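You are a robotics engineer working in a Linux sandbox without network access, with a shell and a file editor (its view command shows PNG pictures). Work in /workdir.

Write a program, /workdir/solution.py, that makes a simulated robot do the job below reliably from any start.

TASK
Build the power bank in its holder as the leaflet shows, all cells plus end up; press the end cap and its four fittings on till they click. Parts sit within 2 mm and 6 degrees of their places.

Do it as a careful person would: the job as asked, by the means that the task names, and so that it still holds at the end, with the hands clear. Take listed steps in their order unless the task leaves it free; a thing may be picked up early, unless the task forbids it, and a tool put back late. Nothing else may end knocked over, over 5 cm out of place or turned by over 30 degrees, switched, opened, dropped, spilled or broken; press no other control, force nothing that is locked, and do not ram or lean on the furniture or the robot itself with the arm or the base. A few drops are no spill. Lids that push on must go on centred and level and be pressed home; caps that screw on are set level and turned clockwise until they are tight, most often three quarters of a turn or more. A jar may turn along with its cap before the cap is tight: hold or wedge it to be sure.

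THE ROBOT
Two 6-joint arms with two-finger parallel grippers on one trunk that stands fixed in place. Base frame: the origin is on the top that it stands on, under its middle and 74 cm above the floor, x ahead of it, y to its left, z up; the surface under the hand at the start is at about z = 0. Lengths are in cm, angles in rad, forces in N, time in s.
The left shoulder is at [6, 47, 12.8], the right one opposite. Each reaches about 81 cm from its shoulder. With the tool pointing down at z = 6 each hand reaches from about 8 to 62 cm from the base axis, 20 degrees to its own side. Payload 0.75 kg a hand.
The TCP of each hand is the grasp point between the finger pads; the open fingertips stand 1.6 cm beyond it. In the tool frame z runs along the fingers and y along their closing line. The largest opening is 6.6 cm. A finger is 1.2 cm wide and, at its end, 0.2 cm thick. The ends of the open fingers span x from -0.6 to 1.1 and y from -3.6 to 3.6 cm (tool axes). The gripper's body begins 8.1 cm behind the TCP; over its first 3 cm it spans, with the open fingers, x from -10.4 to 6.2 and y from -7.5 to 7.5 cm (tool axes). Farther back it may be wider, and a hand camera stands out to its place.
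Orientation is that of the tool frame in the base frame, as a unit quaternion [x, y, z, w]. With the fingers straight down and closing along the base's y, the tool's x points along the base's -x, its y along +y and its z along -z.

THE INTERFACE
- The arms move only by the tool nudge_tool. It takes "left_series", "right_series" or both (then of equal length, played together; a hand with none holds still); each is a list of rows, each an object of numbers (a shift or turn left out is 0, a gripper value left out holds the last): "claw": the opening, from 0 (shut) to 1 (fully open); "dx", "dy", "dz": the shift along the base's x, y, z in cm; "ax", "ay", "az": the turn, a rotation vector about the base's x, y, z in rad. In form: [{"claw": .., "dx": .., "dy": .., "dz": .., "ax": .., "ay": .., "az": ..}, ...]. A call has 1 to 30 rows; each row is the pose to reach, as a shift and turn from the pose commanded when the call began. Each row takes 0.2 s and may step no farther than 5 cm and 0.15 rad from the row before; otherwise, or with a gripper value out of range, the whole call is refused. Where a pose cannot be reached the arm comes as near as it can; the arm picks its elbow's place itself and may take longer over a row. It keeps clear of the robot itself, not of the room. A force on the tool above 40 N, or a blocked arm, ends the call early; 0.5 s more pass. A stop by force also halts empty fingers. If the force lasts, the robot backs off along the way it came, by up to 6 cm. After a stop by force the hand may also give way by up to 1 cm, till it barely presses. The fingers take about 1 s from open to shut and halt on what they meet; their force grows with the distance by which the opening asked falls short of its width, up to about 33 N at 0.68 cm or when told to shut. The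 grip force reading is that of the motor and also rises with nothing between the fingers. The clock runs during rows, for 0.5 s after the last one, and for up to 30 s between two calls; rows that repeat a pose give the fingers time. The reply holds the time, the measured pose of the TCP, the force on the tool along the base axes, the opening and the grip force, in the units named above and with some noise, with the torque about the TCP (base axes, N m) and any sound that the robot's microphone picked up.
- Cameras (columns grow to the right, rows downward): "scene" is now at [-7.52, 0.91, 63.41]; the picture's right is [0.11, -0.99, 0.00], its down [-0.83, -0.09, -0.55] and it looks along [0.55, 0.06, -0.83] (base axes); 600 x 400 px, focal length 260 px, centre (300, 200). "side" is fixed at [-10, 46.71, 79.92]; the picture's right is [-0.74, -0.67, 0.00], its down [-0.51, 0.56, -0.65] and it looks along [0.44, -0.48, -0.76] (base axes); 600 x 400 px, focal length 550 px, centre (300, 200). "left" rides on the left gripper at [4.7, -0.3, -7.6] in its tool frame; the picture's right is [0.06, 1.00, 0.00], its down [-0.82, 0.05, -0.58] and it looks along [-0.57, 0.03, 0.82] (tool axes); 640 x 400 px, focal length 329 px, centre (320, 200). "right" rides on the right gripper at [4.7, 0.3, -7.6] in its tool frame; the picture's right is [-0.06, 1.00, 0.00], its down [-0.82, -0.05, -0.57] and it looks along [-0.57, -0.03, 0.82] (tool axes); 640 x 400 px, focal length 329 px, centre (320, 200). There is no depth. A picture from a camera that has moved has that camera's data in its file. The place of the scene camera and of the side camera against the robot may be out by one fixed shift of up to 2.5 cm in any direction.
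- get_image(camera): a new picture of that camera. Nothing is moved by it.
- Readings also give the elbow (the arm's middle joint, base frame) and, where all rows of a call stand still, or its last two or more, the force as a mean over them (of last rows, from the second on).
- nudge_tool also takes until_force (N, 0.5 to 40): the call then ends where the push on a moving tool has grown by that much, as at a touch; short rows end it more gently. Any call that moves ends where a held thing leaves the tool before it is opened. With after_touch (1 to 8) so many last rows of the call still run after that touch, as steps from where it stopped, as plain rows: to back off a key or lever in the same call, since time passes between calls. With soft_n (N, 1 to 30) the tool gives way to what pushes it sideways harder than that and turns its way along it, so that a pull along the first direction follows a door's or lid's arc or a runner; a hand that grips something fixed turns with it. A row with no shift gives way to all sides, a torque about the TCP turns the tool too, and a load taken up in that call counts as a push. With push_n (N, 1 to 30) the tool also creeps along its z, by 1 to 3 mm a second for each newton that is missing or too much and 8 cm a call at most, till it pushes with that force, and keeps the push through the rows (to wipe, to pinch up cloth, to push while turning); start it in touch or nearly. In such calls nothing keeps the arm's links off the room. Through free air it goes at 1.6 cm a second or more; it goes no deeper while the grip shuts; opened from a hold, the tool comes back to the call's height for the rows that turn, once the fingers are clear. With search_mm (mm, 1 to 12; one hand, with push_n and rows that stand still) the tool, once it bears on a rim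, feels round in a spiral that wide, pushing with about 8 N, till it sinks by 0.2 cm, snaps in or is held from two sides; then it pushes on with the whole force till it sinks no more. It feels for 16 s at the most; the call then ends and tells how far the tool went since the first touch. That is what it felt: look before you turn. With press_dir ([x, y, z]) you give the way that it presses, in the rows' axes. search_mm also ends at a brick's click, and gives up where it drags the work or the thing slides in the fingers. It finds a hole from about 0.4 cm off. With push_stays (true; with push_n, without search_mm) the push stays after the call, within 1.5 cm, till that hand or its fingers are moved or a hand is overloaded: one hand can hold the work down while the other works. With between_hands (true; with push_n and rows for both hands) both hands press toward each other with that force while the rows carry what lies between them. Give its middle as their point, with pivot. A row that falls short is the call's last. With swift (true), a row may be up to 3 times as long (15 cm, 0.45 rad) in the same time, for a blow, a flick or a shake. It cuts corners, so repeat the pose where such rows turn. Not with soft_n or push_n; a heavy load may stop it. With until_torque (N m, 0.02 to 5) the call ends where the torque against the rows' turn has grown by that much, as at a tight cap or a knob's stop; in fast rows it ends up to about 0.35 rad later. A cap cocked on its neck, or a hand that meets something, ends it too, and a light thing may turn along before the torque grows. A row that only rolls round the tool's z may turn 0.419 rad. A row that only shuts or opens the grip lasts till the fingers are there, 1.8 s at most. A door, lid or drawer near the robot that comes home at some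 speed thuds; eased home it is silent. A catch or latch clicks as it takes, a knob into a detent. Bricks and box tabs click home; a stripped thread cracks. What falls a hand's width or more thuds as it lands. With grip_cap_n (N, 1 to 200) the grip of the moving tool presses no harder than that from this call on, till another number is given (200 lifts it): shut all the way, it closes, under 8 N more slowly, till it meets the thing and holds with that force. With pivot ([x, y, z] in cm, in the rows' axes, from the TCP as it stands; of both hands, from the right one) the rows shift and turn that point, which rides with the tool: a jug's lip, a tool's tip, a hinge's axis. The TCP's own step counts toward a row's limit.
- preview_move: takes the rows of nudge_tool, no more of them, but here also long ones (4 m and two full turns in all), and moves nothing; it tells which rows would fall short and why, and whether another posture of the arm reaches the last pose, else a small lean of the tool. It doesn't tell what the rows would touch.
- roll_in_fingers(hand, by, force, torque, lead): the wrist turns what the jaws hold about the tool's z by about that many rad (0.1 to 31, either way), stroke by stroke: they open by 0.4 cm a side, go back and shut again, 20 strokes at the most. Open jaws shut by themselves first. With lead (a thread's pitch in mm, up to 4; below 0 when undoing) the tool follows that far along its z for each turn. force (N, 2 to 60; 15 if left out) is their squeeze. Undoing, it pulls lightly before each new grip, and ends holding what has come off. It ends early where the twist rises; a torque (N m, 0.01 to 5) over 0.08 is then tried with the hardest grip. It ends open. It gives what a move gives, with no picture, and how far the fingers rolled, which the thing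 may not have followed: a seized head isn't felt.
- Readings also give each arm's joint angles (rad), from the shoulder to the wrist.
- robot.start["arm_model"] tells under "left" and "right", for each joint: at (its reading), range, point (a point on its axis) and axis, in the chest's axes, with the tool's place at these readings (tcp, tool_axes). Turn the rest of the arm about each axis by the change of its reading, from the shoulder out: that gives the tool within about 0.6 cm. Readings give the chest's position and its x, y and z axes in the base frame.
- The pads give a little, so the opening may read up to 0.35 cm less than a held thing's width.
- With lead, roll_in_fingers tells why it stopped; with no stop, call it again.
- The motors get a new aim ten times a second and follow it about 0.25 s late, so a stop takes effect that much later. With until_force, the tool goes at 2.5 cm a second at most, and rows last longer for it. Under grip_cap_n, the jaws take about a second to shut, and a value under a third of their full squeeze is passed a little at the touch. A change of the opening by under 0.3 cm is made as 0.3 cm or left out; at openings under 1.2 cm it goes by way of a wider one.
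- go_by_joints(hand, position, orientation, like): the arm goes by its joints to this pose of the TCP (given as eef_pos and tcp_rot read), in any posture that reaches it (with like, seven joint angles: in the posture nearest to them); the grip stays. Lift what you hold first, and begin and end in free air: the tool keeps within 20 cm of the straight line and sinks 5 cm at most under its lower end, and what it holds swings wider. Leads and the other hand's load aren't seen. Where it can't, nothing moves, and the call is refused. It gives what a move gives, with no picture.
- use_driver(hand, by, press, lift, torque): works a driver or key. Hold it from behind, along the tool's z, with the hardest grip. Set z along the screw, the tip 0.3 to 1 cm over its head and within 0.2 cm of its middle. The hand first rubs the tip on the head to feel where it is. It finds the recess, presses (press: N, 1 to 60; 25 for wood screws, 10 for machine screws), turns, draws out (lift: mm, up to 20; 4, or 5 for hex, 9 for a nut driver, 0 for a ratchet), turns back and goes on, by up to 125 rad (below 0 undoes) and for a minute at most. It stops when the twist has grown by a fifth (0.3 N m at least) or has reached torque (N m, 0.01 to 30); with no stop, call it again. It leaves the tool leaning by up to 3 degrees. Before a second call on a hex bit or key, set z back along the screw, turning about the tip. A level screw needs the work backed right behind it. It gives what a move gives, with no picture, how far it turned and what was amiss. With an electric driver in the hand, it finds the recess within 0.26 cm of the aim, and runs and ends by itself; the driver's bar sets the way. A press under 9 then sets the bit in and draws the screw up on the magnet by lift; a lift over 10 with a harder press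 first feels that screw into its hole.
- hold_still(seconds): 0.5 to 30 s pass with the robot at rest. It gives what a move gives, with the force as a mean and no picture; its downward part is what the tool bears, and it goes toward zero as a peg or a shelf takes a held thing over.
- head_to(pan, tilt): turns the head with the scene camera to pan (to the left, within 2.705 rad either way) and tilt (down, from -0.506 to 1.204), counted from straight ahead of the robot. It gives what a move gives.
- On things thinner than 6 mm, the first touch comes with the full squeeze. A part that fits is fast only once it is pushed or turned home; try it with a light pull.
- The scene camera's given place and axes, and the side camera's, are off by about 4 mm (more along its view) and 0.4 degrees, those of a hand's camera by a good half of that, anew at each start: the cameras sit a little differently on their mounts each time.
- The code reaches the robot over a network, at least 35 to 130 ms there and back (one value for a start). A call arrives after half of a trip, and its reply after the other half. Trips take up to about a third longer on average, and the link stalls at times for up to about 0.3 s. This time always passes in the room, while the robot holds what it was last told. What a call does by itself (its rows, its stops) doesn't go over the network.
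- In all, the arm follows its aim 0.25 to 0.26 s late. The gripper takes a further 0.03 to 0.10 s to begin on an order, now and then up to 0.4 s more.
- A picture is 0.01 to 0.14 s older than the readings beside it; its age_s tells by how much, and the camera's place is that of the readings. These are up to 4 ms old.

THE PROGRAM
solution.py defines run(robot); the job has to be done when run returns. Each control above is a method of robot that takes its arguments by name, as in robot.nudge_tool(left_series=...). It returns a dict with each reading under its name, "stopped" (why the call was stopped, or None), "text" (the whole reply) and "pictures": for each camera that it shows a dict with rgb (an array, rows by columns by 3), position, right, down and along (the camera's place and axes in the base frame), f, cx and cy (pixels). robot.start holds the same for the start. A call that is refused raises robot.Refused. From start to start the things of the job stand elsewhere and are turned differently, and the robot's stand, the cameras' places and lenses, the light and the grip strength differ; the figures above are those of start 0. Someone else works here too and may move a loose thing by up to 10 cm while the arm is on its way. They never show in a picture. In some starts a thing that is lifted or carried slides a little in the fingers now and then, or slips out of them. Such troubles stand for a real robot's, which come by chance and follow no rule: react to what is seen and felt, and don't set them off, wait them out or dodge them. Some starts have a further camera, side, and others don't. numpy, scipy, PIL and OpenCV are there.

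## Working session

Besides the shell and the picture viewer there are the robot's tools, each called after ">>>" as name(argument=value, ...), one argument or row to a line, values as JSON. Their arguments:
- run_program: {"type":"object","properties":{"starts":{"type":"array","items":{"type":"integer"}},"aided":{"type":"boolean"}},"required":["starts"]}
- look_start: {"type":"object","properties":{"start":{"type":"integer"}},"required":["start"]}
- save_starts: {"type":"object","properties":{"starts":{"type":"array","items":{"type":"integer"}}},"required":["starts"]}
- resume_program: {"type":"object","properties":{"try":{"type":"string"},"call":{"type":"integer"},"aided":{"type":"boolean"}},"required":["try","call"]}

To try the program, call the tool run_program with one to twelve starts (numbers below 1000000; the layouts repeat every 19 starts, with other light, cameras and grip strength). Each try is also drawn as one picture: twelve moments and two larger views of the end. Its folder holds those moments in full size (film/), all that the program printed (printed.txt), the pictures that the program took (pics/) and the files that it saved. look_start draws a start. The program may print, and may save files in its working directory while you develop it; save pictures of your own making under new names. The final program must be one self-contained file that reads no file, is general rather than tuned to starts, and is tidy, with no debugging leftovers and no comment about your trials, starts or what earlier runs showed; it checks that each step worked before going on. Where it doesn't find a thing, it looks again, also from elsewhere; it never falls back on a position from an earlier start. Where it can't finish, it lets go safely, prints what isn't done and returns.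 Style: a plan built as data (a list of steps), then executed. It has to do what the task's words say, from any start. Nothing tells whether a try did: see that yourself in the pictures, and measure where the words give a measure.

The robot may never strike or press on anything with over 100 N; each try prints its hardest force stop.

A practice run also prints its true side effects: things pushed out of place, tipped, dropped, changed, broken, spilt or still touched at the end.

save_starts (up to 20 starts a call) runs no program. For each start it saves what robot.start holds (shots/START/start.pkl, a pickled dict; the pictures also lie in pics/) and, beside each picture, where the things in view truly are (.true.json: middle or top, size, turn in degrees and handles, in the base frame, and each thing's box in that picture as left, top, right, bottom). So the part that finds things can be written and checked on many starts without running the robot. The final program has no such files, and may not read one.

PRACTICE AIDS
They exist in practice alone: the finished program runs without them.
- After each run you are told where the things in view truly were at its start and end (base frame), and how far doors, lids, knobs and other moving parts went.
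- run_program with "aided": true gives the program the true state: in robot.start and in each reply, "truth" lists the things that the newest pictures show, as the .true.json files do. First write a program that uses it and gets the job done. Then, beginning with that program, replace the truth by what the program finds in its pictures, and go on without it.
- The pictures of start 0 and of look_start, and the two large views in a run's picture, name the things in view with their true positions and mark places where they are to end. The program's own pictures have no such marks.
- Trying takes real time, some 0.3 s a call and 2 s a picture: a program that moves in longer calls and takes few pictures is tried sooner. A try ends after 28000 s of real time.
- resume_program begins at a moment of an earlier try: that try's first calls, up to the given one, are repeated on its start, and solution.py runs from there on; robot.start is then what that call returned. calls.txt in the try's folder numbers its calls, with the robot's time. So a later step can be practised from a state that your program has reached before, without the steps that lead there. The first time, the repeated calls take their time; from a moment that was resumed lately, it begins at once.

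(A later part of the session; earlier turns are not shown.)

```bash
cd /workdir && cat src/50_arm.py src/60_bench.py
```

```text
# ---------------------------------------------------------------- the arms

class Trouble(Exception):
    """A step went wrong.  `lost` is the thing, if any, whose place is no longer known."""

    def __init__(self, what, lost=None):
        super().__init__(what)
        self.lost = lost


class NoWay(Trouble):
    """The arm cannot get there."""


class Chain:
    """The kinematics of one arm, with the errors of its joint readings."""

    JOINTS = [0, 1, 3, 4, 5, 6]
    UNSURE = np.r_[[2.5 * DEG] * 6, [0.6 * DEG] * 4, [0.5] * 3, [0.4 * DEG] * 3]

    def __init__(self, model, chest):
        self.at, self.range, points, axes = (np.array(model[key], float)[self.JOINTS]
                                             for key in ('at', 'range', 'point', 'axis'))
        self.points, self.axes = apply(chest, points), unit(axes) @ chest[:3, :3].T
        self.home = chest @ pose(model['tcp'], Rotation.from_matrix(np.array(model['tool_axes']).T).as_matrix())
        self.shoulder = self.points[1]
        self.errors = np.zeros(len(self.UNSURE))

    def nominal(self, q):
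        """The tool's pose, its Jacobian and the places of the joints, if the readings were true."""
        R, t, axes, points = np.eye(3), np.zeros(3), [], []
        for axis, point, angle in zip(self.axes, self.points, q - self.at):
            axes.append(R @ axis)
            points.append(R @ point + t)
            R = R @ turn(axis * angle)
            t = points[-1] - R @ point
        T, axes, points = pose(t, R) @ self.home, np.array(axes), np.array(points)
        return T, np.vstack([np.cross(axes, T[:3, 3] - points).T, axes.T]), points

    def bent(self, q, errors=None):
        """The same with the errors: offsets of the joints, their sag under gravity and a shift of the whole arm."""
        errors = self.errors if errors is None else errors
        T, J, _ = self.nominal(q)
        lever = (J[2] - 12 * np.cross(J[3:].T, T[:3, 2])[:, 2]) / 50
        T, J, points = self.nominal(q + errors[:6] + np.r_[0, errors[6:10], 0] * lever)
        return step6(errors[10:]) @ T, J, points

    def tool(self, q):
        return self.bent(q)[0]

    def solve(self, T, q, model=None):
        """The joints near q that bring the tool to T, or None."""
        for _ in range(20):
            now, J, _ = (model or self.bent)(q)
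            dq = np.linalg.solve(J + 1e-9 * np.eye(6), gap6(now, T))
            size = np.abs(dq).max()
            q = q + dq * min(1.0, 0.5 / max(size, 1e-9))
            if size < 2e-5:
                return q
        return None

    def posture(self, T):
        """The joints for T with the elbow up and the wrist bent down, or None if a joint would be near its end."""
        wrist = T[:3, 3] - 20 * T[:3, 2] - self.shoulder
        if np.linalg.norm(wrist) > 59.0:
            return None
        q = self.at.copy()
        before = self.points[4] - self.shoulder
        q[0] = wrap(q[0] + (np.arctan2(wrist[1], wrist[0]) - np.arctan2(before[1], before[0])) * self.axes[0, 2])
        q[1:5] = 0.4, 1.1, 0.0, 1.5
        now, J, _ = self.nominal(q)
        spun = now[:3, :3].T @ T[:3, :3]
        q[5] += np.arctan2(spun[1, 0] - spun[0, 1], spun[0, 0] + spun[1, 1]) * np.sign(J[3:, 5] @ now[:3, 2])
        q = self.solve(T, q)
        if q is None:
            return None
        q[5] = wrap(q[5])
        return q if self.usable(q, 0.08) else None

    def usable(self, q, margin):
        """Whether the posture is clear of the joints' ends and of awkward folds, with the elbow over the stand."""
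        inside = (q > self.range[:, 0] + margin).all() and (q < self.range[:, 1] - margin).all()
        elbow = abs(self.shoulder[1]) + (8.0 - 30.6 * np.sin(q[1] + 0.2)) * np.sin(q[0]) + 3 * abs(np.cos(q[0]))
        bent = q[2] > 0.25 + 3.5 * margin and q[4] > 0.2 + margin and abs(q[3]) < 1.8 - margin
        return inside and bent and elbow < 58.5 - 6 * margin


class Arm:
    """Moves one arm.  Friction keeps each joint behind its aim, so the aim is set that far ahead (`slack`)."""

    BAND = np.array([2.2, 14.0, 6.0, 3.5, 7.0, 3.5]) * 1e-3
    GIVE = np.array([0, 5.0, 5.0, 0, 20.0, 0]) * 1e-5  # rad for each N cm

    def __init__(self, robot, side):
        self.robot, self.side = robot, side
        start = robot.start
        chest = pose(start['chest position'], Rotation.from_matrix(np.array(start['chest axes']).T).as_matrix())
        self.chain = Chain(start['arm_model'][side], chest)
        self.foot = Thing(Kind('foot of the arm', (20, 20, 16), [], turns=0), shift(*self.chain.shoulder[:2]))
        self.slack = np.zeros(6)
        self.held = self.grip = self.settled = None
        self.clicked = False
        self.take(start)
        self.full = self.width
        self.mount = inv(self.read) @ View(start['pictures'][side]).T

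    def take(self, reply):
        self.reply = reply
        self.read = pose(reply[self.side + '_eef_pos'], Rotation.from_quat(reply[self.side + '_tcp_rot']).as_matrix())
        q = np.array(reply[self.side + '_joint angles'])[Chain.JOINTS]
        exact = self.chain.solve(self.read, q, self.chain.nominal)
        self.q = q if exact is None else exact
        self.width, self.force = reply[self.side + '_width'], reply[self.side + '_force']
        if self.held:
            self.held.T = self.T @ self.grip

    @property
    def T(self):
        return self.chain.tool(self.q)

    def bearing(self, point):
        """The direction from the shoulder to the point."""
        return np.arctan2(*(point - self.chain.shoulder)[1::-1])

    def view(self):
        view = View(self.robot.get_image(camera=self.side)['pictures'][self.side], self.T @ self.mount)
        view.hand = Fingers(view, self.mount, self.width)
        return view

    def send(self, rows, width=None, **how):
        """Runs rows of shifts and turns; tells whether they ran to their end."""
        series = [dict(zip(('dx', 'dy', 'dz', 'ax', 'ay', 'az'), map(float, row))) for row in rows]
        if width is not None:
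            series = [dict(row, claw=float(np.clip(width / self.full, 0, 1))) for row in series]
        try:
            self.take(self.robot.nudge_tool(**{self.side + '_series': series}, **how))
        except self.robot.Refused as refusal:
            raise NoWay('the %s arm refuses: %s' % (self.side, refusal)) from None
        heard = str(self.reply.get('heard'))
        self.clicked = (self.clicked or 'snap' in heard or 'click' in heard) and 'pop' not in heard
        if self.reply['stopped']:
            self.slack = np.zeros(6)
        return not self.reply['stopped']

    def jaws(self, width):
        return self.send(np.zeros((2, 6)), width)

    def relax(self):
        """Takes the slack out of the aim, so that the arm does not creep on."""
        row, self.slack = -self.chain.nominal(self.q)[1] @ self.slack, np.zeros(6)
        self.send([row])

    def press(self):
        """Leans straight down, 3 N harder each time, till it clicks; then eases off, but not so far as to pull."""
        J = self.chain.nominal(self.q)[1]
        lean, count = -3 * J[2] * self.GIVE, 0
        while count < 16 and not self.clicked and self.force[2] < 27 and np.linalg.norm(self.force) < 35:
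            if not self.send([J @ lean]):
                return
            count += 1
        back = count / 2 if self.clicked else count
        if count and self.send(np.linspace(0, -back * J @ lean, 5)[1:]):
            self.slack = self.slack + (count - back) * lean

    def rub(self):
        """Pushes down and feels round in a spiral, till what is under the fingertips sinks."""
        self.send(np.zeros((2, 6)), push_n=15, search_mm=5, press_dir=[0, 0, -1])
        self.slack = np.zeros(6)

    def follow(self, path, width=None, rest=0):
        """Runs through a list of joint angles, and rests for some rows at its end."""
        path = list(path) + [path[-1]] * rest
        for first in range(0, len(path), 28):
            origin, before, rows = self.chain.tool(self.q + self.slack), path[first - 1] if first else self.q, []
            last = np.zeros(6)
            for q in path[first:first + 28]:
                self.slack = np.where(np.abs(q - before) > 3e-4, np.sign(q - before) * self.BAND, self.slack)
                step = gap6(origin, self.chain.tool(q + self.slack)) - last
                last = last + step / max(1.0, np.linalg.norm(step[:3]) / 4.8, np.linalg.norm(step[3:]) / 0.14)
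                rows.append(last)
                before = q
            if not self.send(rows, width):
                return False
        return True

    def error(self, T, point):
        """The shift of a point in the tool's frame, and the turn, that are missing to pose T."""
        return gap6(self.T @ pose(point), T @ pose(point))

    def creep(self, want):
        """A short shift and turn of the tool.  The arm ignores tiny turns, so a turn starts with a wiggle."""
        turning, roll = want[3:].any(), self.T[:3, 2]
        used, J = np.repeat([1, turning], 3), self.chain.nominal(self.q)[1]
        n = int(np.ceil(max(np.linalg.norm(want[:3]) / 0.5, np.linalg.norm(want[3:]) / 0.05, 0.5)))
        shares, wiggle = np.arange(1, n + 1)[:, None] / n, np.zeros((n + turning, 6))
        if turning:
            shares = np.vstack([shares[:1] / 2, shares])
            wiggle[:-1, 3:] = roll * 0.02
        step = want.copy()
        for _ in range(25):
            rows, slack = shares * step + wiggle, self.slack
            aims = np.linalg.solve(J, rows.T).T
            for change in np.diff(aims, axis=0, prepend=0):
                slack = np.clip(slack + change, -self.BAND, self.BAND)
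            step += (want - J @ (aims[-1] - slack + self.slack)) * used
        before = self.q
        if not self.send(rows):
            return False
        went = self.q - before
        self.slack = np.where((np.abs(went) > 4e-3) & (not turning), np.sign(went) * self.BAND, slack)
        return True

    def steer(self, T, point, turning=False, gain=1.0):
        """One short step down that brings a point in the tool's frame to where it is at pose T."""
        want = self.error(T, point) * np.r_[gain, gain, 1, [turning] * 3]
        want[2] = min(want[2], -0.05)
        want[:3] -= np.cross(want[3:], self.T[:3, :3] @ point)
        if not self.creep(want):
            raise Trouble('the hand met something')
        return self.error(T, point)

    def line(self, T, cm=1.0, q=None):
        """The joint angles along the straight way to T, as far as the arm reaches."""
        path = [self.q if q is None else q]
        start = self.chain.tool(path[0])
        gap = gap6(start, T)
        n = int(np.ceil(max(np.linalg.norm(gap[:3]) / cm, np.linalg.norm(gap[3:]) / 0.07, 0.5)))
        for k in range(1, n + 1):
            q = self.chain.solve(moved(start, gap * k / n), path[-1])
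            if q is None or not self.chain.usable(q, 0.02):
                break
            path.append(q)
        return path[1:] or path

    def arc(self, start, goal):
        """The joint angles between two postures, all joints in step, easing in and out."""
        speeds = np.array([self.chain.nominal(q)[1] @ (goal - start) for q in np.linspace(start, goal, 5)])
        n = max(np.linalg.norm(speeds[:, :3], axis=1).max() / 3.0, np.linalg.norm(speeds[:, 3:], axis=1).max() / 0.1)
        steps = np.r_[0.5, np.ones(int(n)), 0.5]
        return [start + (goal - start) * part for part in np.cumsum(steps) / steps.sum()]
# ---------------------------------------------------------------- the bench: what is where, and how the arms get there

def facing(rot, point, seen_at):
    """The tool's pose, turned as `rot`, that has the point at these tool coordinates."""
    return pose(point - rot[:3, :3] @ seen_at, rot[:3, :3])


class Bench:
    """The two arms and the things that are known."""

    # from where the holder is looked at to calibrate an arm: heading, lean, height, opening
    STATIONS = ((10, 12, 20, 6.6), (0, 8, 11, 6.6), (50, 0, 10, 6.6), (100, -10, 10, 5.2), (-40, 10, 10, 6.6),
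                (-85, -10, 10, 4), (0, 35, 10, 6.6), (-25, 20, 15, 2.5), (10, 12, 20, 1))

    def __init__(self, robot):
        self.robot = robot
        self.arms = [Arm(robot, side) for side in ('left', 'right')]
        self.things = list(POLE)

    def all(self, kind):
        return [thing for thing in self.things if thing.kind is kind]

    def one(self, kind):
        return self.all(kind)[0]

    def others(self, *these):
        return [thing for thing in self.things if thing not in these]

    def nearest(self, point):
        return sorted(self.arms, key=lambda arm: np.linalg.norm(point - arm.chain.shoulder))

    # -- moving

    def fits(self, arm, T, width, *ignored, load=None):
        """The room that the arm has at pose T; less than none if it is out of reach."""
        q = arm.chain.posture(T)
        return -9.0 if q is None else room(arm, q, width, self.others(arm.held, *ignored), load)

    def viewpoints(self, arm, T, point, seen_at, swings=(0, 30, -30, 60, -60, 90, -90)):
        """Free poses, turned much as T, that have the point near these tool coordinates; the likest first."""
        outward = np.cross(unit((point - arm.chain.shoulder) * (1, 1, 0)), EZ)
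        for swing, side, farther, lean in product(swings, (1, 0), (0, 2, 4, 7), (0, 8, -8, 16, -16, 25, -25)):
            rot = spin(outward, lean * DEG) @ spin(EZ, swing * DEG) @ T
            look = facing(rot, point, np.multiply(seen_at, (1, side, 1)) + (-0.5 * farther, 0, farther))
            if self.fits(arm, look, arm.full) > 1.0:
                yield look

    def first_view(self, arm, looks, width=None, rest=2):
        """A list with a picture from the first of these poses that the hand can get to, fully open if not told."""
        for look in islice(looks, 5):
            with suppress(NoWay):
                self.travel(arm, look, width or arm.full, rest)
                return [arm.view()]
        return []

    def look_at(self, arm, T, point, seen_at):
        """A picture of the point, taken with the hand open and turned much as T."""
        for view in self.first_view(arm, self.viewpoints(arm, T, point, seen_at)):
            return view
        raise NoWay('the %s hand cannot get a view' % arm.side)

    def park(self, arm):
        if np.linalg.norm(arm.T[:3, 3] - self.home(arm)[:3, 3]) > 6:
            self.go(arm, self.home(arm), None if arm.held else arm.full, 0)

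    def travel(self, arm, T, width=None, rest=2):
        for other in self.arms:
            if other is not arm:
                self.park(other)
        self.go(arm, T, width, rest)

    def go(self, arm, T, width, rest):
        goal = arm.chain.posture(T)
        path = goal is not None and route(arm, goal, max(width or 0, arm.width), self.others(arm.held))
        if not path:
            raise NoWay('the %s arm has no free way' % arm.side)
        if width is not None:
            rest = max(rest, int(abs(width - arm.width) + 1) - len(path))
        if not arm.follow(path, width, rest):
            raise Trouble('the %s arm was stopped: %s' % (arm.side, arm.reply['stopped']))

    @staticmethod
    def home(arm):
        return tool_pose(arm.chain.shoulder * (1, 0.9, 0) + (18, 0, 24), 0)

    # -- measuring

    def locate(self, views, things, cm, deg, slide=0):
        """Fits the things, as one, to the views.  They may be off by these shifts and turns along and about the
        base axes.  Returns how well the views agree with the result."""
        lead, view = things[0], views[-1]
        if slide:
            edges = [e for e in (Edges(view, thing, self.things) for thing in things) if len(e)]
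            if not edges:
                return 0.0
            point = apply(edges[0].body.T, edges[0].p.mean(0))
            jump = pose(view.on_level(view.project(point) + best_slide(edges, slide), point[2]) - point)
            for thing in things:
                thing.T = jump @ thing.T
        turns = np.broadcast_to(deg, 3) * (1, 1, lead.kind.turns > 0 or abs(lead.T[2, 2]) < 0.9)
        frees = [Free(things, pose(lead.middle), spread(cm, turns))]
        for v in views:
            apart = np.linalg.norm(gap6(v.T, view.T) * (0.01, 0.01, 0.01, 1, 1, 1))
            frees.append(Free([v], v.T, spread(0.01 + 0.15 * apart, 0.04 + 0.3 * apart)))
        poses, start = [v.T for v in views], lead.T
        spans = (8, 6, 4, 3, 2, 2) if slide else (4, 3, 2, 2)
        agreement = pooled(refine(list(product(views, things)), frees, self.things, spans))
        for v, T in zip(views, poses):
            v.T = T
        if not lead.kind.turns:
            lead.T = lead.T @ spin(EZ, -yaw_of(inv(start) @ lead.T))
        return agreement

    def track(self, views, view, things, cm, deg):
        """Adds the view to the list and fits the things to it, if it shows them near their places."""
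        before = [thing.T for thing in things]
        best, poses = 0.45, before
        for slide in (0, 10, 30):
            for thing, T in zip(things, before):
                thing.T = T
            overall = self.locate([*views, view], things, cm, deg, slide)
            mark = min(overall, pooled([Edges(view, thing, self.things) for thing in things])) - slide / 300
            if mark > best:
                best, poses = mark, [thing.T for thing in things]
            if best > 0.72:
                break
        for thing, T in zip(things, poses):
            thing.T = T
        views += [view] * (poses is not before)

    def calibrate(self, arm, first):
        """Looks at the holder from all round and fits the errors of the arm's readings and of its camera's mount."""
        holder, base, chain, mount = self.one(HOLDER), self.one(BASE), arm.chain, arm.mount
        guess = holder.T
        ahead = arm.bearing(holder.pos)
        inward = np.sign(chain.shoulder[1])
        unsure = np.r_[chain.UNSURE, [0.25] * 3, [0.3 * DEG] * 3, np.array([3, 3, 0.1]) * (1 if first else 1e-4)]
        x, shots = np.zeros(len(unsure)), []

        def unpack(x):
            return x[:16], mount @ step6(x[16:22]), guess @ flat(x[22], x[23], 0, x[24])

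        def misfit(x):
            errors, camera, place = unpack(x)
            found = [weight @ log6(inv(place @ seen) @ chain.bent(q, errors)[0] @ camera)
                     for q, seen, weight, _ in shots]
            return np.concatenate(found + [shot[3].misfit(camera) * 0.7 for shot in shots[2:]] + [x / unsure])

        for heading, lean, height, width in self.STATIONS:
            aim = np.array([4.7 - (height + 7.6) * np.tan((21 if width > 4.5 else 14) * DEG), 0, height])
            turned = [tool_pose((0, 0, 0), ahead + heading * DEG * inward, (lean + more) * DEG)
                      for more in (0, 8 if abs(heading) < 90 else -8)]
            options = [raised(facing(rot, base.middle, aim), up) for up in (0, 2, 4) for rot in turned]
            views = self.first_view(arm, (T for T in options if self.fits(arm, T, arm.full) > 1.5), width, 3)
            if not views:
                continue
            view, reach = views[0], (75, 40, 40, 14)[min(len(shots), 3)]
            du, dv = best_slide([Edges(view, thing, self.things) for thing in (holder, base)], reach) / view.f
            view.T = view.T @ step6(np.array([0, 0, 0, dv, -du, 0]))
            free, play = Free([view], view.T, spread(1, 3)), Free([base], base.T, spread((0.03, 0.03, 0), (0, 0, 0.2)))
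            edges = refine([(view, holder), (view, base)], [free, play], self.things, (12, 9, 6, 4, 3, 2))
            if edges[0].agreement() < 0.6:
                continue
            weight = np.linalg.inv(np.linalg.cholesky(free.cov + spread(0.008, 0.03)))
            shots.append((arm.q, inv(holder.T) @ view.T, weight, view.hand))
            for shot in shots[2:]:
                shot[3].measure(arm.mount, 9 if len(shots) < 6 else 4)
            x = least_squares(misfit, x, x_scale=unsure, loss='soft_l1', f_scale=1.5, max_nfev=12).x
            chain.errors, arm.mount, holder.T = unpack(x)
            base.T = raised(holder.T, 0.8)
        if len(shots) < 5:
            raise Trouble('the %s hand could not see the holder well enough' % arm.side)
```

```bash
cd /workdir && cat src/10_geom.py src/30_parts.py src/55_space.py; cat dev/ed.py dev/build.sh
```

```text
"""Builds the power bank in its holder.

PLAN, at the end of this file, lists the steps in the leaflet's order.  The parts are found by their colour and then
measured by fitting their shapes to the edges in the pictures.  Both arms are first calibrated on the holder.  Each
part is then picked up, measured in the fingers against its place, lowered until it rests, pressed if it has to
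click, and inspected before the next step begins.
"""

from collections import Counter
from contextlib import contextmanager, suppress
from dataclasses import dataclass
from functools import cached_property, partial
from itertools import islice, product, takewhile

import cv2
import numpy as np
from scipy.linalg import block_diag
from scipy.ndimage import gaussian_filter1d
from scipy.optimize import least_squares
from scipy.spatial.transform import Rotation

# ---------------------------------------------------------------- geometry
# Lengths are in cm.  A pose is a 4 x 4 matrix.

EX, EY, EZ = np.eye(3)
DEG = np.pi / 180


def unit(v):
    v = np.asarray(v, float)
    return v / np.maximum(np.linalg.norm(v, axis=-1, keepdims=True), 1e-12)


def wrap(angle, period=2 * np.pi):
    return (angle + period / 2) % period - period / 2


def pose(t=(0, 0, 0), rot=None):
    T = np.eye(4)
    T[:3, 3] = t
    if rot is not None:
        T[:3, :3] = rot
    return T


def shift(x=0.0, y=0.0, z=0.0):
    return pose((x, y, z))


def turn(vector):
    return cv2.Rodrigues(np.asarray(vector, float))[0]


def turn_vector(rot):
    axis = np.array([rot[2, 1] - rot[1, 2], rot[0, 2] - rot[2, 0], rot[1, 0] - rot[0, 1]]) / 2
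    sine, cosine = np.linalg.norm(axis), (np.trace(rot) - 1) / 2
    if cosine < -0.9:
        return Rotation.from_matrix(rot).as_rotvec()
    return axis * (np.arctan2(sine, cosine) / max(sine, 1e-12))


def spin(axis, angle):
    return pose(rot=turn(np.asarray(axis) * angle))


def flat(x, y, z, yaw=0.0):
    return shift(x, y, z) @ spin(EZ, yaw)


def inv(T):
    return pose(-T[:3, :3].T @ T[:3, 3], T[:3, :3].T)


def apply(T, points):
    return np.asarray(points, float) @ T[:3, :3].T + T[:3, 3]


def step6(v):
    """The pose of a shift and a rotation vector."""
    return pose(v[:3], turn(v[3:]))


def log6(T):
    return np.r_[T[:3, 3], turn_vector(T[:3, :3])]


def tidy(T):
    return step6(log6(T))


def gap6(A, B):
    """Shift and rotation vector, in base axes, that take pose A to pose B."""
    return np.r_[B[:3, 3] - A[:3, 3], turn_vector(B[:3, :3] @ A[:3, :3].T)]


def moved(T, v):
    """Pose T after a shift and a turn about its own origin, both in base axes."""
    return pose(T[:3, 3] + v[:3], turn(v[3:]) @ T[:3, :3])


def raised(T, height):
    return shift(z=height) @ T


def tool_pose(point, heading, lean=0.0):
    """The tool with its camera looking toward `heading`, and its fingers leaning that way by `lean`."""
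    return pose(point) @ spin(EZ, heading) @ spin(EY, np.pi - lean)


def yaw_of(T):
    return np.arctan2(T[1, 0], T[0, 0])


def tilt_of(T):
    return np.arccos(np.clip(T[2, 2], -1, 1))

# ---------------------------------------------------------------- the parts (x is the long axis, z = 0 the foot)

CORNERS = ((1, 1), (1, -1), (-1, 1), (-1, -1))
BORES = (np.arange(6) - 2.5) * 2.058
PORTS, WINDOW, BUTTON, LENS = (-4.41, -2.0), 0.8, 3.3, 5.0


def decal(outline, z, colour, edges='t'):
    return Slab(outline, z - 0.01, z + 0.002, colour, edges=edges)


def corner_pieces(x, y, inner, thick, length, *rest, **more):
    """An L-shaped piece in each corner of the rectangle (+-x, +-y)."""
    ell = np.array([(x, inner), (x, y), (x - length, y), (x - length, y - thick[1]),
                    (x - thick[0], y - thick[1]), (x - thick[0], inner)])
    return [Slab((ell * (sx, sy))[::sx * sy], *rest, **more) for sx, sy in CORNERS]


def knob(colour, stem):
    return [Slab(disc(0.59), 0.51, 1.04, colour, rounded=True), Slab(disc(stem, n=12), 0, 0.51, colour, rounded=True)]


@dataclass(eq=False)
class Kind:
    """`colour` is what it is found by, `lies` the turns about x and y in which it may rest and `falls` further ones
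    after a fall, `turns` in how many turns about z it looks the same (0: in all), `tip` how low the fingertips grip
    it and `leans` how the hand may lean."""
    name: str
    size: tuple
    slabs: list
    colour: str = 'plain'
    lies: tuple = ((0, 0),)
    falls: tuple = ()
    turns: int = 2
    tip: float = 0.0
    leans: tuple = (0, 6, 12, -6)

    @cached_property
    def pieces(self):
        """The outer corners of each slab."""
        return [np.vstack([np.c_[s.a, np.full(len(s.a), z)][~s.in_hole] for z in (s.z0, s.z1)]) for s in self.slabs]

    @cached_property
    def corners(self):
        return np.vstack(self.pieces)

    @property
    def tumbles(self):
        return len(self.lies) > 2

    @property
    def lift(self):
        """How far above its place it is clear of the other parts."""
        return max(self.size[2] + 1.5, 4.0)

    def rests(self, fallen=False):
        return [self.resting(spin(EX, x * DEG) @ spin(EY, y * DEG)) for x, y in self.lies + self.falls * fallen]

    def resting(self, rot):
        """Its pose when it lies on the ground turned like this, with its middle over the origin."""
        return pose((*-apply(rot, (0, 0, self.size[2] / 2))[:2], -apply(rot, self.corners)[:, 2].min())) @ rot


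UPSIDE_DOWN, ON_A_SIDE, ON_AN_END = ((180, 0),), ((90, 0), (-90, 0)), ((0, 90), (0, -90))
TUMBLES = (0, 0), (65, 0), (-65, 0), *ON_A_SIDE, *UPSIDE_DOWN
MAT = Kind('mat', (68, 28, 0.3), [Slab(rect(68, 28, r=1.0), 0, 0.3, 'teal', edges='tb')], 'teal')
LEAFLET = Kind('leaflet', (42, 1, 29.7), [
    Slab(rect(42, 0.05), 0, 29.7, 'white', edges='bv', rounded=True)], lies=((-27, 0),))
WALL = Kind('wall', (200, 20, 100), [])
RACK = Kind('rack', (12.4, 9.2, 1.5), [
    Slab(rect(12.4, 9.2), 0, 1.5, 'white', [disc(1.0, *at) for at in product((-4.2, 0, 4.2), (-2.7, 2.7))],
         edges='tbv')])
HOLDER = Kind('holder', (17, 8, 0.8), [
    Slab(rect(17, 8, r=0.57), 0, 0.77, 'steel'),
    *corner_pieces(7.408, 2.293, 0.17, (0.72, 0.72), 2.119, 0.77, 2.0, 'brass')])
BASE = Kind('base', (14.8, 3.6, 2.39), [
    Slab(rect(13.1, 2.9, r=0.45), 0, 1.2, 'base', edges=''),
    Slab(rect(12.638, 2.417, r=0.3), 1.2, 2.39, 'base', [disc(0.939, x) for x in BORES], wall='bore', edges='h')])
CELL = Kind('cell', (1.82, 1.82, 6.5), [
    Slab(disc(0.91), 0.06, 6.44, 'purple', rounded=True), Slab(disc(0.665), 6.44, 6.5, 'white', edges='t'),
    Slab(disc(0.665), 0, 0.06, 'tin', edges='')],
    'purple', ((0, 0), (90, 0)), turns=0, tip=4.7, leans=(10, 18, 26, 0, -8))
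SPACER = Kind('spacer', (12.63, 2.44, 1.36), [
    Slab(rect(12.63, 2.44, r=0.25), 0, 0.72, 'orange', [rect(12.0, 1.9)], edges='bv'),
    Slab(rect(12.63, 2.44, r=0.25), 0.72, 0.82, 'orange', [disc(0.41, x) for x in BORES], edges='thf'),
    *corner_pieces(6.228, 1.181, 0.4, (0.3, 0.15), 0.9, 0.82, 1.36, 'orange', edges='t'),
    *[Slab(rect(1.5, 0.35, 5.1 * sx, 0.85 * sy), 0.82, 1.1, 'orange', edges='') for sx, sy in CORNERS]],
    'orange', falls=UPSIDE_DOWN, tip=0.2, leans=(6, 12, 0, 18, -6))
STRIP = Kind('contact strip', (11.22, 1.11, 0.28), [
    Slab(rect(11.22, 1.11), 0, 0.23, 'brown'), Slab(rect(11.0, 0.8), 0.23, 0.29, 'tin', edges=''),
    *[decal(disc(0.19, x, n=12), 0.29, 'gold') for x in BORES]],
    'brown', falls=UPSIDE_DOWN, turns=1, tip=-0.06)
BOARD = Kind('board', (11.83, 2.02, 0.8), [
    Slab(rect(11.83, 2.02, r=0.12), 0, 0.16, 'green', edges='tb'),
    *[Slab(rect(1.45, 0.725, x), 0.16, 0.805, 'tin', side='green', edges='t') for x in (-4.425, -2.013)],
    Slab(rect(2.257, 1.464, WINDOW), 0.16, 0.395, 'black', [rect(2.1, 1.3, WINDOW)]),
    Slab(rect(0.615, 0.615, 3.313), 0.16, 0.495, 'tin', side='green', edges='t'),
    Slab(disc(0.205, 5.05, n=12), 0.16, 0.745, 'white')], 'green', falls=UPSIDE_DOWN, turns=1, tip=-0.15)
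GAUGE = Kind('gauge', (2.02, 1.22, 0.6), [
    Slab(rect(2.02, 1.22), 0, 0.6, 'white'), decal(rect(1.805, 0.995), 0.6, 'base')],
    falls=ON_A_SIDE + ON_AN_END + UPSIDE_DOWN, turns=1, tip=0.36)
SLEEVE = Kind('sleeve', (13.16, 2.89, 7.1), [
    Slab(rect(13.16, 2.89, r=0.47), 0, 7.1, 'blue', [rect(12.815, 2.545, r=0.3)], wall='navy', edges='tbvh')],
    'blue', tip=5.0, leans=(10, 18, 26, 0))
CAP = Kind('end cap', (13.16, 2.93, 1.0), [
    Slab(rect(13.16, 2.93, r=0.52), 0.155, 1.0, 'white', edges='tbv'),
    Slab(rect(12.6, 2.4), 0, 0.155, 'grey', edges=''),
    *[decal(rect(1.27, 0.565, x), 1.0, 'base') for x in PORTS], decal(rect(2.18, 1.275, 0.81), 1.0, 'black'),
    decal(disc(0.347, BUTTON, n=16), 1.0, 'base'), decal(disc(0.395, LENS, n=16), 1.0, 'base')],
    falls=UPSIDE_DOWN, turns=1, tip=0.3, leans=(6, 12, 0, 18))
RED = Kind('red button', (1.2, 1.2, 1.15), knob('red', 0.3), 'red', TUMBLES, turns=0, tip=0.69)
YELLOW = Kind('yellow lens', (1.2, 1.2, 1.15), knob('yellow', 0.35), 'yellow', TUMBLES, turns=0, tip=0.69)
COVER = Kind('port cover', (1.68, 0.99, 1.05), [
    Slab(rect(1.68, 0.98, r=0.12), 0.56, 1.01, 'black', rounded=True),
    Slab(rect(1.18, 0.5), 0, 0.56, 'black', rounded=True)],
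    'dark', (*TUMBLES, (0, 66), (0, -66), *ON_AN_END), tip=0.69)


class Thing(Body):
    """One part of a kind, where it was last seen."""

    def __init__(self, kind, T):
        super().__init__(kind.slabs, T)
        self.kind, self.built = kind, False

    @property
    def middle(self):
        return apply(self.T, (0, 0, self.kind.size[2] / 2))

    def outline(self):
        """Points all over its box."""
        x, y, z = (np.linspace(-s / 2, s / 2, int(s / 1.5) + 2) for s in self.kind.size)
        grid = np.stack(np.meshgrid(x, y, z + self.kind.size[2] / 2), -1).reshape(-1, 3)
        return grid if self.kind.turns else grid * (0.8, 0.8, 1)

    def levelled(self):
        """Its pose at rest over the origin, on that face or flank which is now nearest to lying down."""
        rot = self.T[:3, :3]
        up = EZ - rot[:, 2] * rot[2, 2]
        if self.kind.turns or abs(rot[2, 2]) > 0.7:
            axis = np.abs(rot[2]).argmax()
            up = rot[:, axis] * np.sign(rot[2, axis])
        return self.kind.resting(spin(unit(np.cross(up, EZ)), np.arccos(min(unit(up)[2], 1))) @ pose(rot=rot))

    def inset(self, other):
        """How far the middle of the other thing lies inside its footprint."""
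        return (np.array(self.kind.size) / 2 - np.abs(apply(inv(self.T), other.middle)))[:2].min()

    def distance(self, points):
        """How far the points lie outside its box or cylinder; less than none inside."""
        half = np.array(self.kind.size) / 2
        p = np.abs(apply(inv(self.T), points) - (0, 0, half[2]))
        if self.kind.turns:
            out = p - half
        else:
            out = np.c_[np.hypot(p[:, 0], p[:, 1]) - half[0], p[:, 2] - half[2]]
        return np.linalg.norm(np.maximum(out, 0), axis=1) + np.minimum(out.max(1), 0)
# ---------------------------------------------------------------- keeping clear

def lattice(xs, ys, zs, radius):
    """Balls (x, y, z, radius) on a grid."""
    points = np.stack(np.meshgrid(xs, ys, zs), -1).reshape(-1, 3)
    return np.c_[points, np.full(len(points), radius)]


def finger_balls():
    balls = []
    for z in (1.4, 0.8, 0.1, -0.7, -1.6, -2.5, -3.5, -5.0, -6.5):
        part = min((1.46 - z) / 5, 1.2)
        xs, ys = np.linspace(-0.11 - 1.8 * part, 0.94 + 0.9 * part, 3), (0.5 * part + 0.1, 2.6 * part + 0.2)
        balls.append(lattice(xs, ys, [z], 0.1 + 0.35 * part))
    return np.vstack(balls)


BENCH_END = 61.0  # a wall may stand that far to either side
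FINGER = finger_balls()
PALM = np.vstack([lattice((-2, 0, 2), np.linspace(-6.8, 6.8, 9), [-8.8], 1.4),
                  lattice((3.5, 5.3), (-1, 1), [-8.2], 1.6),
                  lattice((-9.6, -7, -4.5), (-1.5, 1.5), (-11.3, -13.5), 1.6),
                  lattice([0], [0], (-12, -15, -18, -21), 4.5)])
POLE = [Thing(Kind('foot of the pole', (10.6, 10.6, 7.6), [Slab(disc(4.7), 0, 5, 'grey')], turns=0), np.eye(4)),
        Thing(Kind('pole', (7.2, 7.2, 70), [], turns=0), spin(EY, -5 * DEG))]


def room(arm, q, width, obstacles, load=None, table=True):
    """How far the arm in posture q, with the points `load` in its tool frame, stays from all that is around."""
    T, _, joints = arm.chain.bent(q)
    finger = FINGER + (0, width / 2, 0, 0)
    balls = np.vstack([finger, finger * (1, -1, 1, 1), PALM] + ([] if load is None else [np.c_[load, load[:, 0] * 0]]))
    points = np.vstack([apply(T, balls[:, :3]), np.linspace(joints[2], joints[4], 7)])
    radii = np.r_[balls[:, 3], np.full(7, 4.0)]
    least = min((points[:, 2] - radii).min() if table else 5.0, BENCH_END - (np.abs(points[:, 1]) + radii).max())
    for thing in (*obstacles, arm.foot):
        near = np.linalg.norm(points - thing.middle, axis=1) - radii < np.linalg.norm(thing.kind.size) / 2 + least
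        if near.any():
            least = min(least, (thing.distance(points[near]) - radii[near]).min())
    return least


def lifted(arm, q, height):
    """Posture q with the arm swung up, at the shoulder while that leans forward, till the tool is that high."""
    q = q.copy()
    while arm.chain.tool(q)[2, 3] < height and q[2] > 0.4:
        q[1 if q[1] > -0.1 else 2] -= 0.02
        q[4] += 0.02 * (q[4] < 2.05)
    return q


def detour(arm, goal, free):
    """A way to the posture `goal`, found by growing a tree from each end toward random postures; or None."""
    def grow(tree, target):
        branch = min(tree, key=lambda vias: np.linalg.norm((vias[-1] - target) * (3, 3, 2, 1, 1, 0.6)))
        steps = arm.arc(branch[-1], target)
        clear = list(takewhile(free, steps))
        tree.append(branch + clear[-1:])
        return tree[-1], len(clear) == len(steps)

    chance, trees = np.random.default_rng(0), [[[arm.q]], [[goal]]]
    for order in (1, -1) * 150:
        first, second = trees[::order]
        target = arm.q + (goal - arm.q) * chance.random() + chance.normal(size=6) * (0.3, 0.3, 0.4, 0.3, 0.4, 0.8)
        one = grow(first, target)[0]
        other, met = grow(second, one[-1])
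        if met:
            vias, path = (one + other[-2::-1])[::order], []
            while len(vias) > 1:
                far = next((k for k in range(len(vias) - 1, 1, -1) if all(map(free, arm.arc(vias[0], vias[k])))), 1)
                path, vias = path + arm.arc(vias[0], vias[far]) + [vias[far]], vias[far:]
            return path
    return None


def route(arm, goal, width, obstacles):
    """The lowest of some plain ways to the posture `goal` that keeps clear, else a detour, else None."""
    load = apply(arm.grip, arm.held.outline()) if arm.held else None
    ends = np.array([room(arm, q, width, obstacles, load) for q in (arm.q, goal)])
    tips = np.array([arm.chain.tool(q)[:3, 3] for q in (arm.q, goal)])

    def free(q, margin=0.9, plumb=True, climb=0.8):
        """Whether there is that margin, or nearly as much room as at an end close by, and the hand has climbed."""
        tip = arm.chain.tool(q)[:3, 3]
        away = np.linalg.norm((tips - tip) * (1, 1, not plumb), axis=1)
        return (arm.chain.usable(q, 0) and tip[2] > min(11, *(tips[:, 2] + climb * away - 0.5)) * (climb > 0)
                and room(arm, q, width, obstacles, load) >= min(margin, *(ends - 0.15 + 0.1 * margin * away)))

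    for margin, plumb in ((1.5, 0), (1.5, 3), (0.7, 0), (0.7, 3), (0.7, 7)):
        up, down = ([q] + (arm.line(raised(arm.chain.tool(q), plumb), q=q) if plumb else []) for q in (arm.q, goal))
        for height, drawn_in in ((0, 0), (11, 0), (14, 0), (18, 0), (23, 0), (18, 0.4), (25, 0.4), (25, -0.4)):
            vias = [lifted(arm, q, height) for q in (up[-1], down[-1])]
            if drawn_in:
                vias.insert(1, lifted(arm, sum(vias) / 2 + np.array([0, -0.7, 1, 0, -0.3, 0]) * drawn_in, height))
            path = list(up)
            for q in vias + down[-1:]:
                if np.abs(q - path[-1]).max() > 1e-6:
                    path += arm.arc(path[-1], q)
            path = path[1:] + down[-2::-1] or [goal]
            if all(free(q, margin, plumb, 0) for q in path):
                return path
    return detour(arm, goal, free)
def sub(f,a,b):
    s=open(f).read(); assert s.count(a)==1,(f,s.count(a),a); open(f,'w').write(s.replace(a,b))
def tail(f,a,b):
    s=open(f).read(); assert s.count(a)==1,(f,s.count(a),a); open(f,'w').write(s[:s.index(a)]+b)
def between(f,a,z,b):
    s=open(f).read(); assert s.count(a)==1,(f,s.count(a),a); i=s.index(a); j=s.index(z,i+len(a)); open(f,'w').write(s[:i]+b+s[j:])
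#!/bin/sh
# usage: build.sh [extra files appended after src/*.py; a .pkl is embedded as STATE]  -> solution.py
cd /workdir
python3 - "$@" <<'P'
import glob,sys,base64
fs=sorted(glob.glob('src/*.py'))+sys.argv[1:]
def text(f): return 'STATE=%r'%base64.b64encode(open(f,'rb').read()) if f.endswith('.pkl') else open(f).read().strip('\n')
open('solution.py','w').write('\n\n\n'.join(map(text,fs))+'\n')
compile(open('solution.py').read(),'solution.py','exec')
P
```

```bash
cd /workdir && cat dev/x_r.py dev/x_last.py dev/x_abort.py; cat dev/hooks.py; grep -n "built" src/70_find.py; grep -n "SAVED\|STEP" runs/057_start173/log.txt | cut -c1-140 | head -40
```

```text
def run(robot):
    b,s=restore(robot)
    try:
        for step in PLAN[s.get('step',-1)+1:LAST]: b.do(step)
        print('done')
    except Exception as e:
        log(traceback.format_exc()); print('failed',e)
LAST=None
LAST=6
@wrap_method(Finder,'overview')
def _(old,self):
    raise RuntimeError('search went to the overview')
import pickle, time, traceback
np.set_printoptions(precision=2,suppress=True,linewidth=200)
LOG=open('log.txt','w'); MOVES=open('moves.pkl','wb'); PICS=[]; T0=time.time(); NCALL=[0]
def log(*a):
    LOG.write(' '.join(str(x) for x in a)+'\n'); LOG.flush()
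def v6(g): return '%s mm %s deg'%(np.round(g[:3]*10,1),np.round(g[3:]/DEG,1))
def draw(view,edges,name):
    z=2; im=(np.clip(view.rgb[:,:,::-1],0,1)**.7*255).astype(np.uint8); im=cv2.resize(im,None,fx=z,fy=z,interpolation=cv2.INTER_CUBIC)
    for e in edges:
        if not len(e): continue
        e.measure(2.0); uv=e.project()[0]; err=e.misfit()[0]
        for p,r,s in zip(uv,err,e.sure):
            q=(p+.5)*z-.5
            cv2.circle(im,(int(q[0]*16),int(q[1]*16)),16,(0,255,0) if s>0 and abs(r)<.6 else (0,255,255) if s>0 and abs(r)<1.2 else (0,0,255),-1,cv2.LINE_AA,4)
    cv2.imwrite(name,cv2.rotate(im,cv2.ROTATE_180),[1,85])
_send=Arm.send
def send(self,rows,width=None,**how):
    q0=self.q; r=_send(self,rows,width,**how); NCALL[0]+=1; o=self.reply
    pickle.dump((NCALL[0],self.side,np.array(rows),q0,self.q,torques(self),self.chain.bent(q0)[1],o['t'],bool(o['stopped']),how),MOVES); MOVES.flush()
    extra={k:v for k,v in o.items() if not k.startswith(('left','right','chest','head','text','pictures','truth')) and k!='t' and not k.startswith('stops') and v}
    if extra or how: log('   call',NCALL[0],how,extra,'F',o[self.side+'_force'])
    return r
Arm.send=send
_view=Arm.view
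LASTPOSE={}; QUIET=[0]; BENCH=[None]; LAST=[None]
def flush(v=None):
    if v is not None: draw(v,v.drawn,'o%04d.jpg'%v.n)
def view(self):
    v=_view(self); NCALL[0]+=1; v.n=NCALL[0]; v.side=self.side; v.drawn=[]; b=BENCH[0]
    pickle.dump(dict(png=cv2.imencode('.png',np.round(v.rgb*255).astype(np.uint8))[1],T=v.T,f=v.f,mount=self.mount,width=self.width,tool=self.T,side=self.side,
        held=b.things.index(self.held) if self.held else None,things=[(t.kind.name,t.kind.size,t.T,t.built) for t in b.things]),open('v%04d.pkl'%v.n,'wb'))
    return v
Arm.view=view
_init=Bench.__init__
def init(self,robot): _init(self,robot); BENCH[0]=self; START0[0]=robot.start
Bench.__init__=init
_refine=refine
def refine(pairs,*a,**k):
    e=_refine(pairs,*a,**k); v=pairs[-1][0]
    if hasattr(v,'n') and not QUIET[0]: v.drawn=[x for x in v.drawn if not any(x.body is y.body for y in e)]+[x for x in e if x.view is v]
    return e
def torques(a):
    J=a.chain.nominal(a.q)[1]; return J.T@np.r_[np.array(a.reply[a.side+'_force'])/100,a.reply[a.side+'_moment']]
_steer=Arm.steer
def steer(self,T,point,turning=False,gain=1.):
    r=_steer(self,T,point,turning,gain); log('   creep',NCALL[0],'T' if turning else ' ','z %.2f'%T[2,3],'err',v6(-r),'F',self.reply[self.side+'_force']); return r
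Arm.steer=steer
_locate=Bench.locate
def locate(self,views,things,*a,**k):
    T=things[0].T; r=_locate(self,views,things,*a,**k)
    if QUIET[0]: return r
    flush(views[-1]); LASTPOSE[id(things[0])]=things[0].T
    log('  locate',views[-1].n,things[0].kind.name,'agree %.2f'%r,'moved',v6(gap6(T,things[0].T)),'at',things[0].pos,'tilt %.1f'%(tilt_of(things[0].T)/DEG)); return r
Bench.locate=locate
_cg=Builder.check_grip
def check_grip(self,arm,view,*a,**k):
    g=arm.grip; r=None
    try: r=_cg(self,arm,view,*a,**k)
    finally:
        e=Edges(view,arm.held,self.things); view.drawn=[x for x in view.drawn if x.body is not arm.held]+[e]; flush(view)
        log('  grip',view.n,r,'agree %.2f'%e.agreement(),'moved',v6(gap6(np.eye(4),pose(-PAD)@arm.grip@inv(g)@pose(PAD))),'w',arm.width)
    return r
Builder.check_grip=check_grip
KINDS={k.name:k for k in (MAT,WALL,LEAFLET,RACK,HOLDER,BASE,CELL,SPACER,STRIP,BOARD,GAUGE,SLEEVE,CAP,RED,YELLOW,COVER)}
def save(b,name,**more):
    al=b.others(UNSEEN)
    pickle.dump(dict(things=[(t.kind.name,t.kind.size,t.T,t.built) for t in al[2:]],
        arms=[(a.chain.errors,a.mount,a.slack,a.full,al.index(a.held) if a.held else None,a.grip) for a in b.arms],
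        model={k:START0[0][k] for k in ('arm_model',)},n=NCALL[0],head=b.head,**more),open(name,'wb'))
    log('SAVED',name,'call',NCALL[0])
START0=[None]
def restore(robot,cls=None):
    import base64
    s=pickle.loads(base64.b64decode(STATE)); st=robot.start
    for k,v in s['model'].items(): st[k]=v
    pics=st.setdefault('pictures',{})
    n=0
    for side in ('left','right'):
        if side not in pics: pics[side]=robot.get_image(camera=side)['pictures'][side]; n+=1
    START0[0]=st
    b=Builder(robot,Counter(x.kind for x in PLAN)); NCALL[0]=s['n']+n; b.head=s['head']
    for name,size,T,built in s['things']:
        t=Thing(KINDS.get(name) or Kind(name,size,[]),T); t.built=built and name!='holder'; b.things.append(t)
    for a,(e,m,sl,f,h,g) in zip(b.arms,s['arms']):
        a.chain.errors,a.mount,a.slack,a.full,a.grip=e,m,sl,f,g; a.held=None if h is None else b.things[h]
    b.one(MAT).T[2,3]=0
    return b,s

def wrap_method(cls,name):
    def deco(f):
        old=getattr(cls,name); static=isinstance(cls.__dict__[name],staticmethod)
        new=lambda *a,**k: f(old,*a,**k)
        setattr(cls,name,staticmethod(new) if static else new)
    return deco
@wrap_method(Finder,'identify')
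def _(old,self,views,kinds,near=None):
    QUIET[0]+=1
    try: r=old(self,views,kinds,near)
    finally: QUIET[0]-=1
    if r:
        t=self.things[-1]; es=[Edges(v,t,self.things) for v in views]
        log('  FOUND',t.kind.name,t.middle,'z %.2f tilt %.0f yaw %.0f'%(t.pos[2],tilt_of(t.T)/DEG,yaw_of(t.T)/DEG),['%.2f'%e.agreement() for e in es])
        for v,e in zip(views,es):
            if hasattr(v,'n'): v.drawn.append(e); flush(v)
    return r
@wrap_method(Finder,'take_stock')
def _(old,self,views,point):
    log('EXAMINE',point,views[0].side,[v.n for v in views]); before=list(self.things); [flush(v) for v in views]; old(self,views,point)
    for t in before:
        if t not in self.things: log('  DROPPED',t.kind.name,t.middle)
@wrap_method(Finder,'overview')
def _(old,self):
    v=old(self); NCALL[0]+=1; pickle.dump(dict(png=cv2.imencode('.png',np.round(v.rgb*255).astype(np.uint8))[1],T=v.T,f=v.f,side='scene',held=None,tool=None,
        things=[(t.kind.name,t.kind.size,t.T,t.built) for t in self.things]),open('v%04d.pkl'%NCALL[0],'wb')); log('OVERVIEW',NCALL[0]); return v
@wrap_method(Finder,'find_fixtures')
def _(old,self):
    NCALL[0]+=1; old(self); log('CALIBRATED',self.one(HOLDER).pos,'head',v6(log6(self.head)),[a.chain.errors[:6]/DEG for a in self.arms],'time %.0f'%(time.time()-T0)); save(self,'cal.pkl')
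@wrap_method(Finder,'read_poles')
def _(old,self,cell,views):
    log('  POLES',[v.n for v in views],'tilt %.0f'%(tilt_of(cell.T)/DEG),[[m and round(float(m),2) for m in (plus_mark(v,cell,e,self.things) for v in views)] for e in (1,0)]); return old(self,cell,views)
@wrap_method(Builder,'sink')
def _(old,arm,T,point,depth,**k):
    e0=-arm.error(T,point); r=old(arm,T,point,depth,**k); log('  SINK',NCALL[0],'from',v6(e0),'rests %.2f owed %.2f'%r,'now',v6(-arm.error(T,point))); return r
@wrap_method(Arm,'press')
def _(old,self):
    T=self.T; n=NCALL[0]; old(self); log('  PRESS',NCALL[0]-n-1,'steps, clicked',self.clicked,v6(gap6(T,self.T)))
@wrap_method(Arm,'jaws')
def _(old,self,w):
    T=self.T; old(self,w); log('  jaws',v6(gap6(T,self.T)),'w',self.width)
@wrap_method(Builder,'pick')
def _(old,self,m):
    T=m.thing.T@m.hold; log(' PICK',NCALL[0],m.thing.kind.name,m.arm.side,m.thing.middle,'tilt %.0f'%(tilt_of(m.thing.T)/DEG),'gap',m.gap,'tool z',T[:3,2]); old(self,m); log('  tips in part',apply(inv(m.arm.grip),TIPS)[:,2])
@wrap_method(Builder,'set_down')
def _(old,self,m,goal):
    log(' SETDOWN',NCALL[0],m.thing.kind.name,goal[:3,3]); old(self,m,goal)
@wrap_method(Builder,'inspect')
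def _(old,self,m,step):
    ok=False
    try: old(self,m,step); ok=True
    finally: log('RESULT',step.kind.name,ok,v6(log6(inv(self.goal(step)@m.turn)@LASTPOSE[id(m.thing)])) if id(m.thing) in LASTPOSE else '')
@wrap_method(Builder,'push_home')
def _(old,self,m,step):
    log(' PUSHHOME',NCALL[0]); old(self,m,step)
@wrap_method(Builder,'correct_range')
def _(old,arm,lower):
    log('  RANGE %.2f'%lower); old(arm,lower)
@wrap_method(Bench,'track')
def _(old,self,views,view,*a):
    old(self,views,view,*a)
    if view not in views: log('  UNUSED',view.n)
@wrap_method(Builder,'do')
def _(old,self,step):
    i=[k for k,x in enumerate(PLAN) if x is step][0]; log('STEP',i,step.kind.name,NCALL[0],'time %.0f cpu %.0f'%(time.time()-T0,time.process_time()))
    try: r=old(self,step)
    except Exception as e:
        log(traceback.format_exc())
        raise e if isinstance(e,Trouble) else Trouble('CRASH %r'%e)
    save(self,'s%d.pkl'%i,step=i); return r
@wrap_method(Finder,'search')
def _(old,self,*a):
    n=NCALL[0]; old(self,*a)
    if NCALL[0]>n+2: log('SEARCHED time %.0f cpu %.0f'%(time.time()-T0,time.process_time())); save(self,'f%d.pkl'%NCALL[0],step=sum(t.built for t in self.things)-2)
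_print=print
def print(*a):
    _print(*a); log('PRINT',NCALL[0],*a)
237:        base.built = True
294:                        self.things = [t for t in self.things if t.built or t.kind is RACK or t.kind not in self.wanted]
315:            if thing.built or thing.kind in (HOLDER, LEAFLET, WALL) or thing.distance(point[None])[0] > 5:
7:SAVED cal.pkl call 43
8:STEP 0 cell 43 time 70 cpu 12
72:SAVED f111.pkl call 111
130:SAVED s0.pkl call 173
131:STEP 1 cell 173 time 290 cpu 56
187:SAVED s1.pkl call 234
188:STEP 2 cell 234 time 343 cpu 59
242:SAVED s2.pkl call 292
243:STEP 3 cell 292 time 386 cpu 62
297:SAVED s3.pkl call 348
298:STEP 4 cell 348 time 433 cpu 65
359:SAVED s4.pkl call 415
360:STEP 5 cell 415 time 489 cpu 67
447:SAVED s5.pkl call 499
448:STEP 6 spacer 499 time 566 cpu 72
494:SAVED s6.pkl call 548
495:STEP 7 contact strip 548 time 619 cpu 77
553:SAVED s7.pkl call 615
554:STEP 8 board 615 time 682 cpu 80
604:SAVED s8.pkl call 670
605:STEP 9 gauge 670 time 734 cpu 84
660:SAVED s9.pkl call 734
661:STEP 10 sleeve 734 time 790 cpu 87
```

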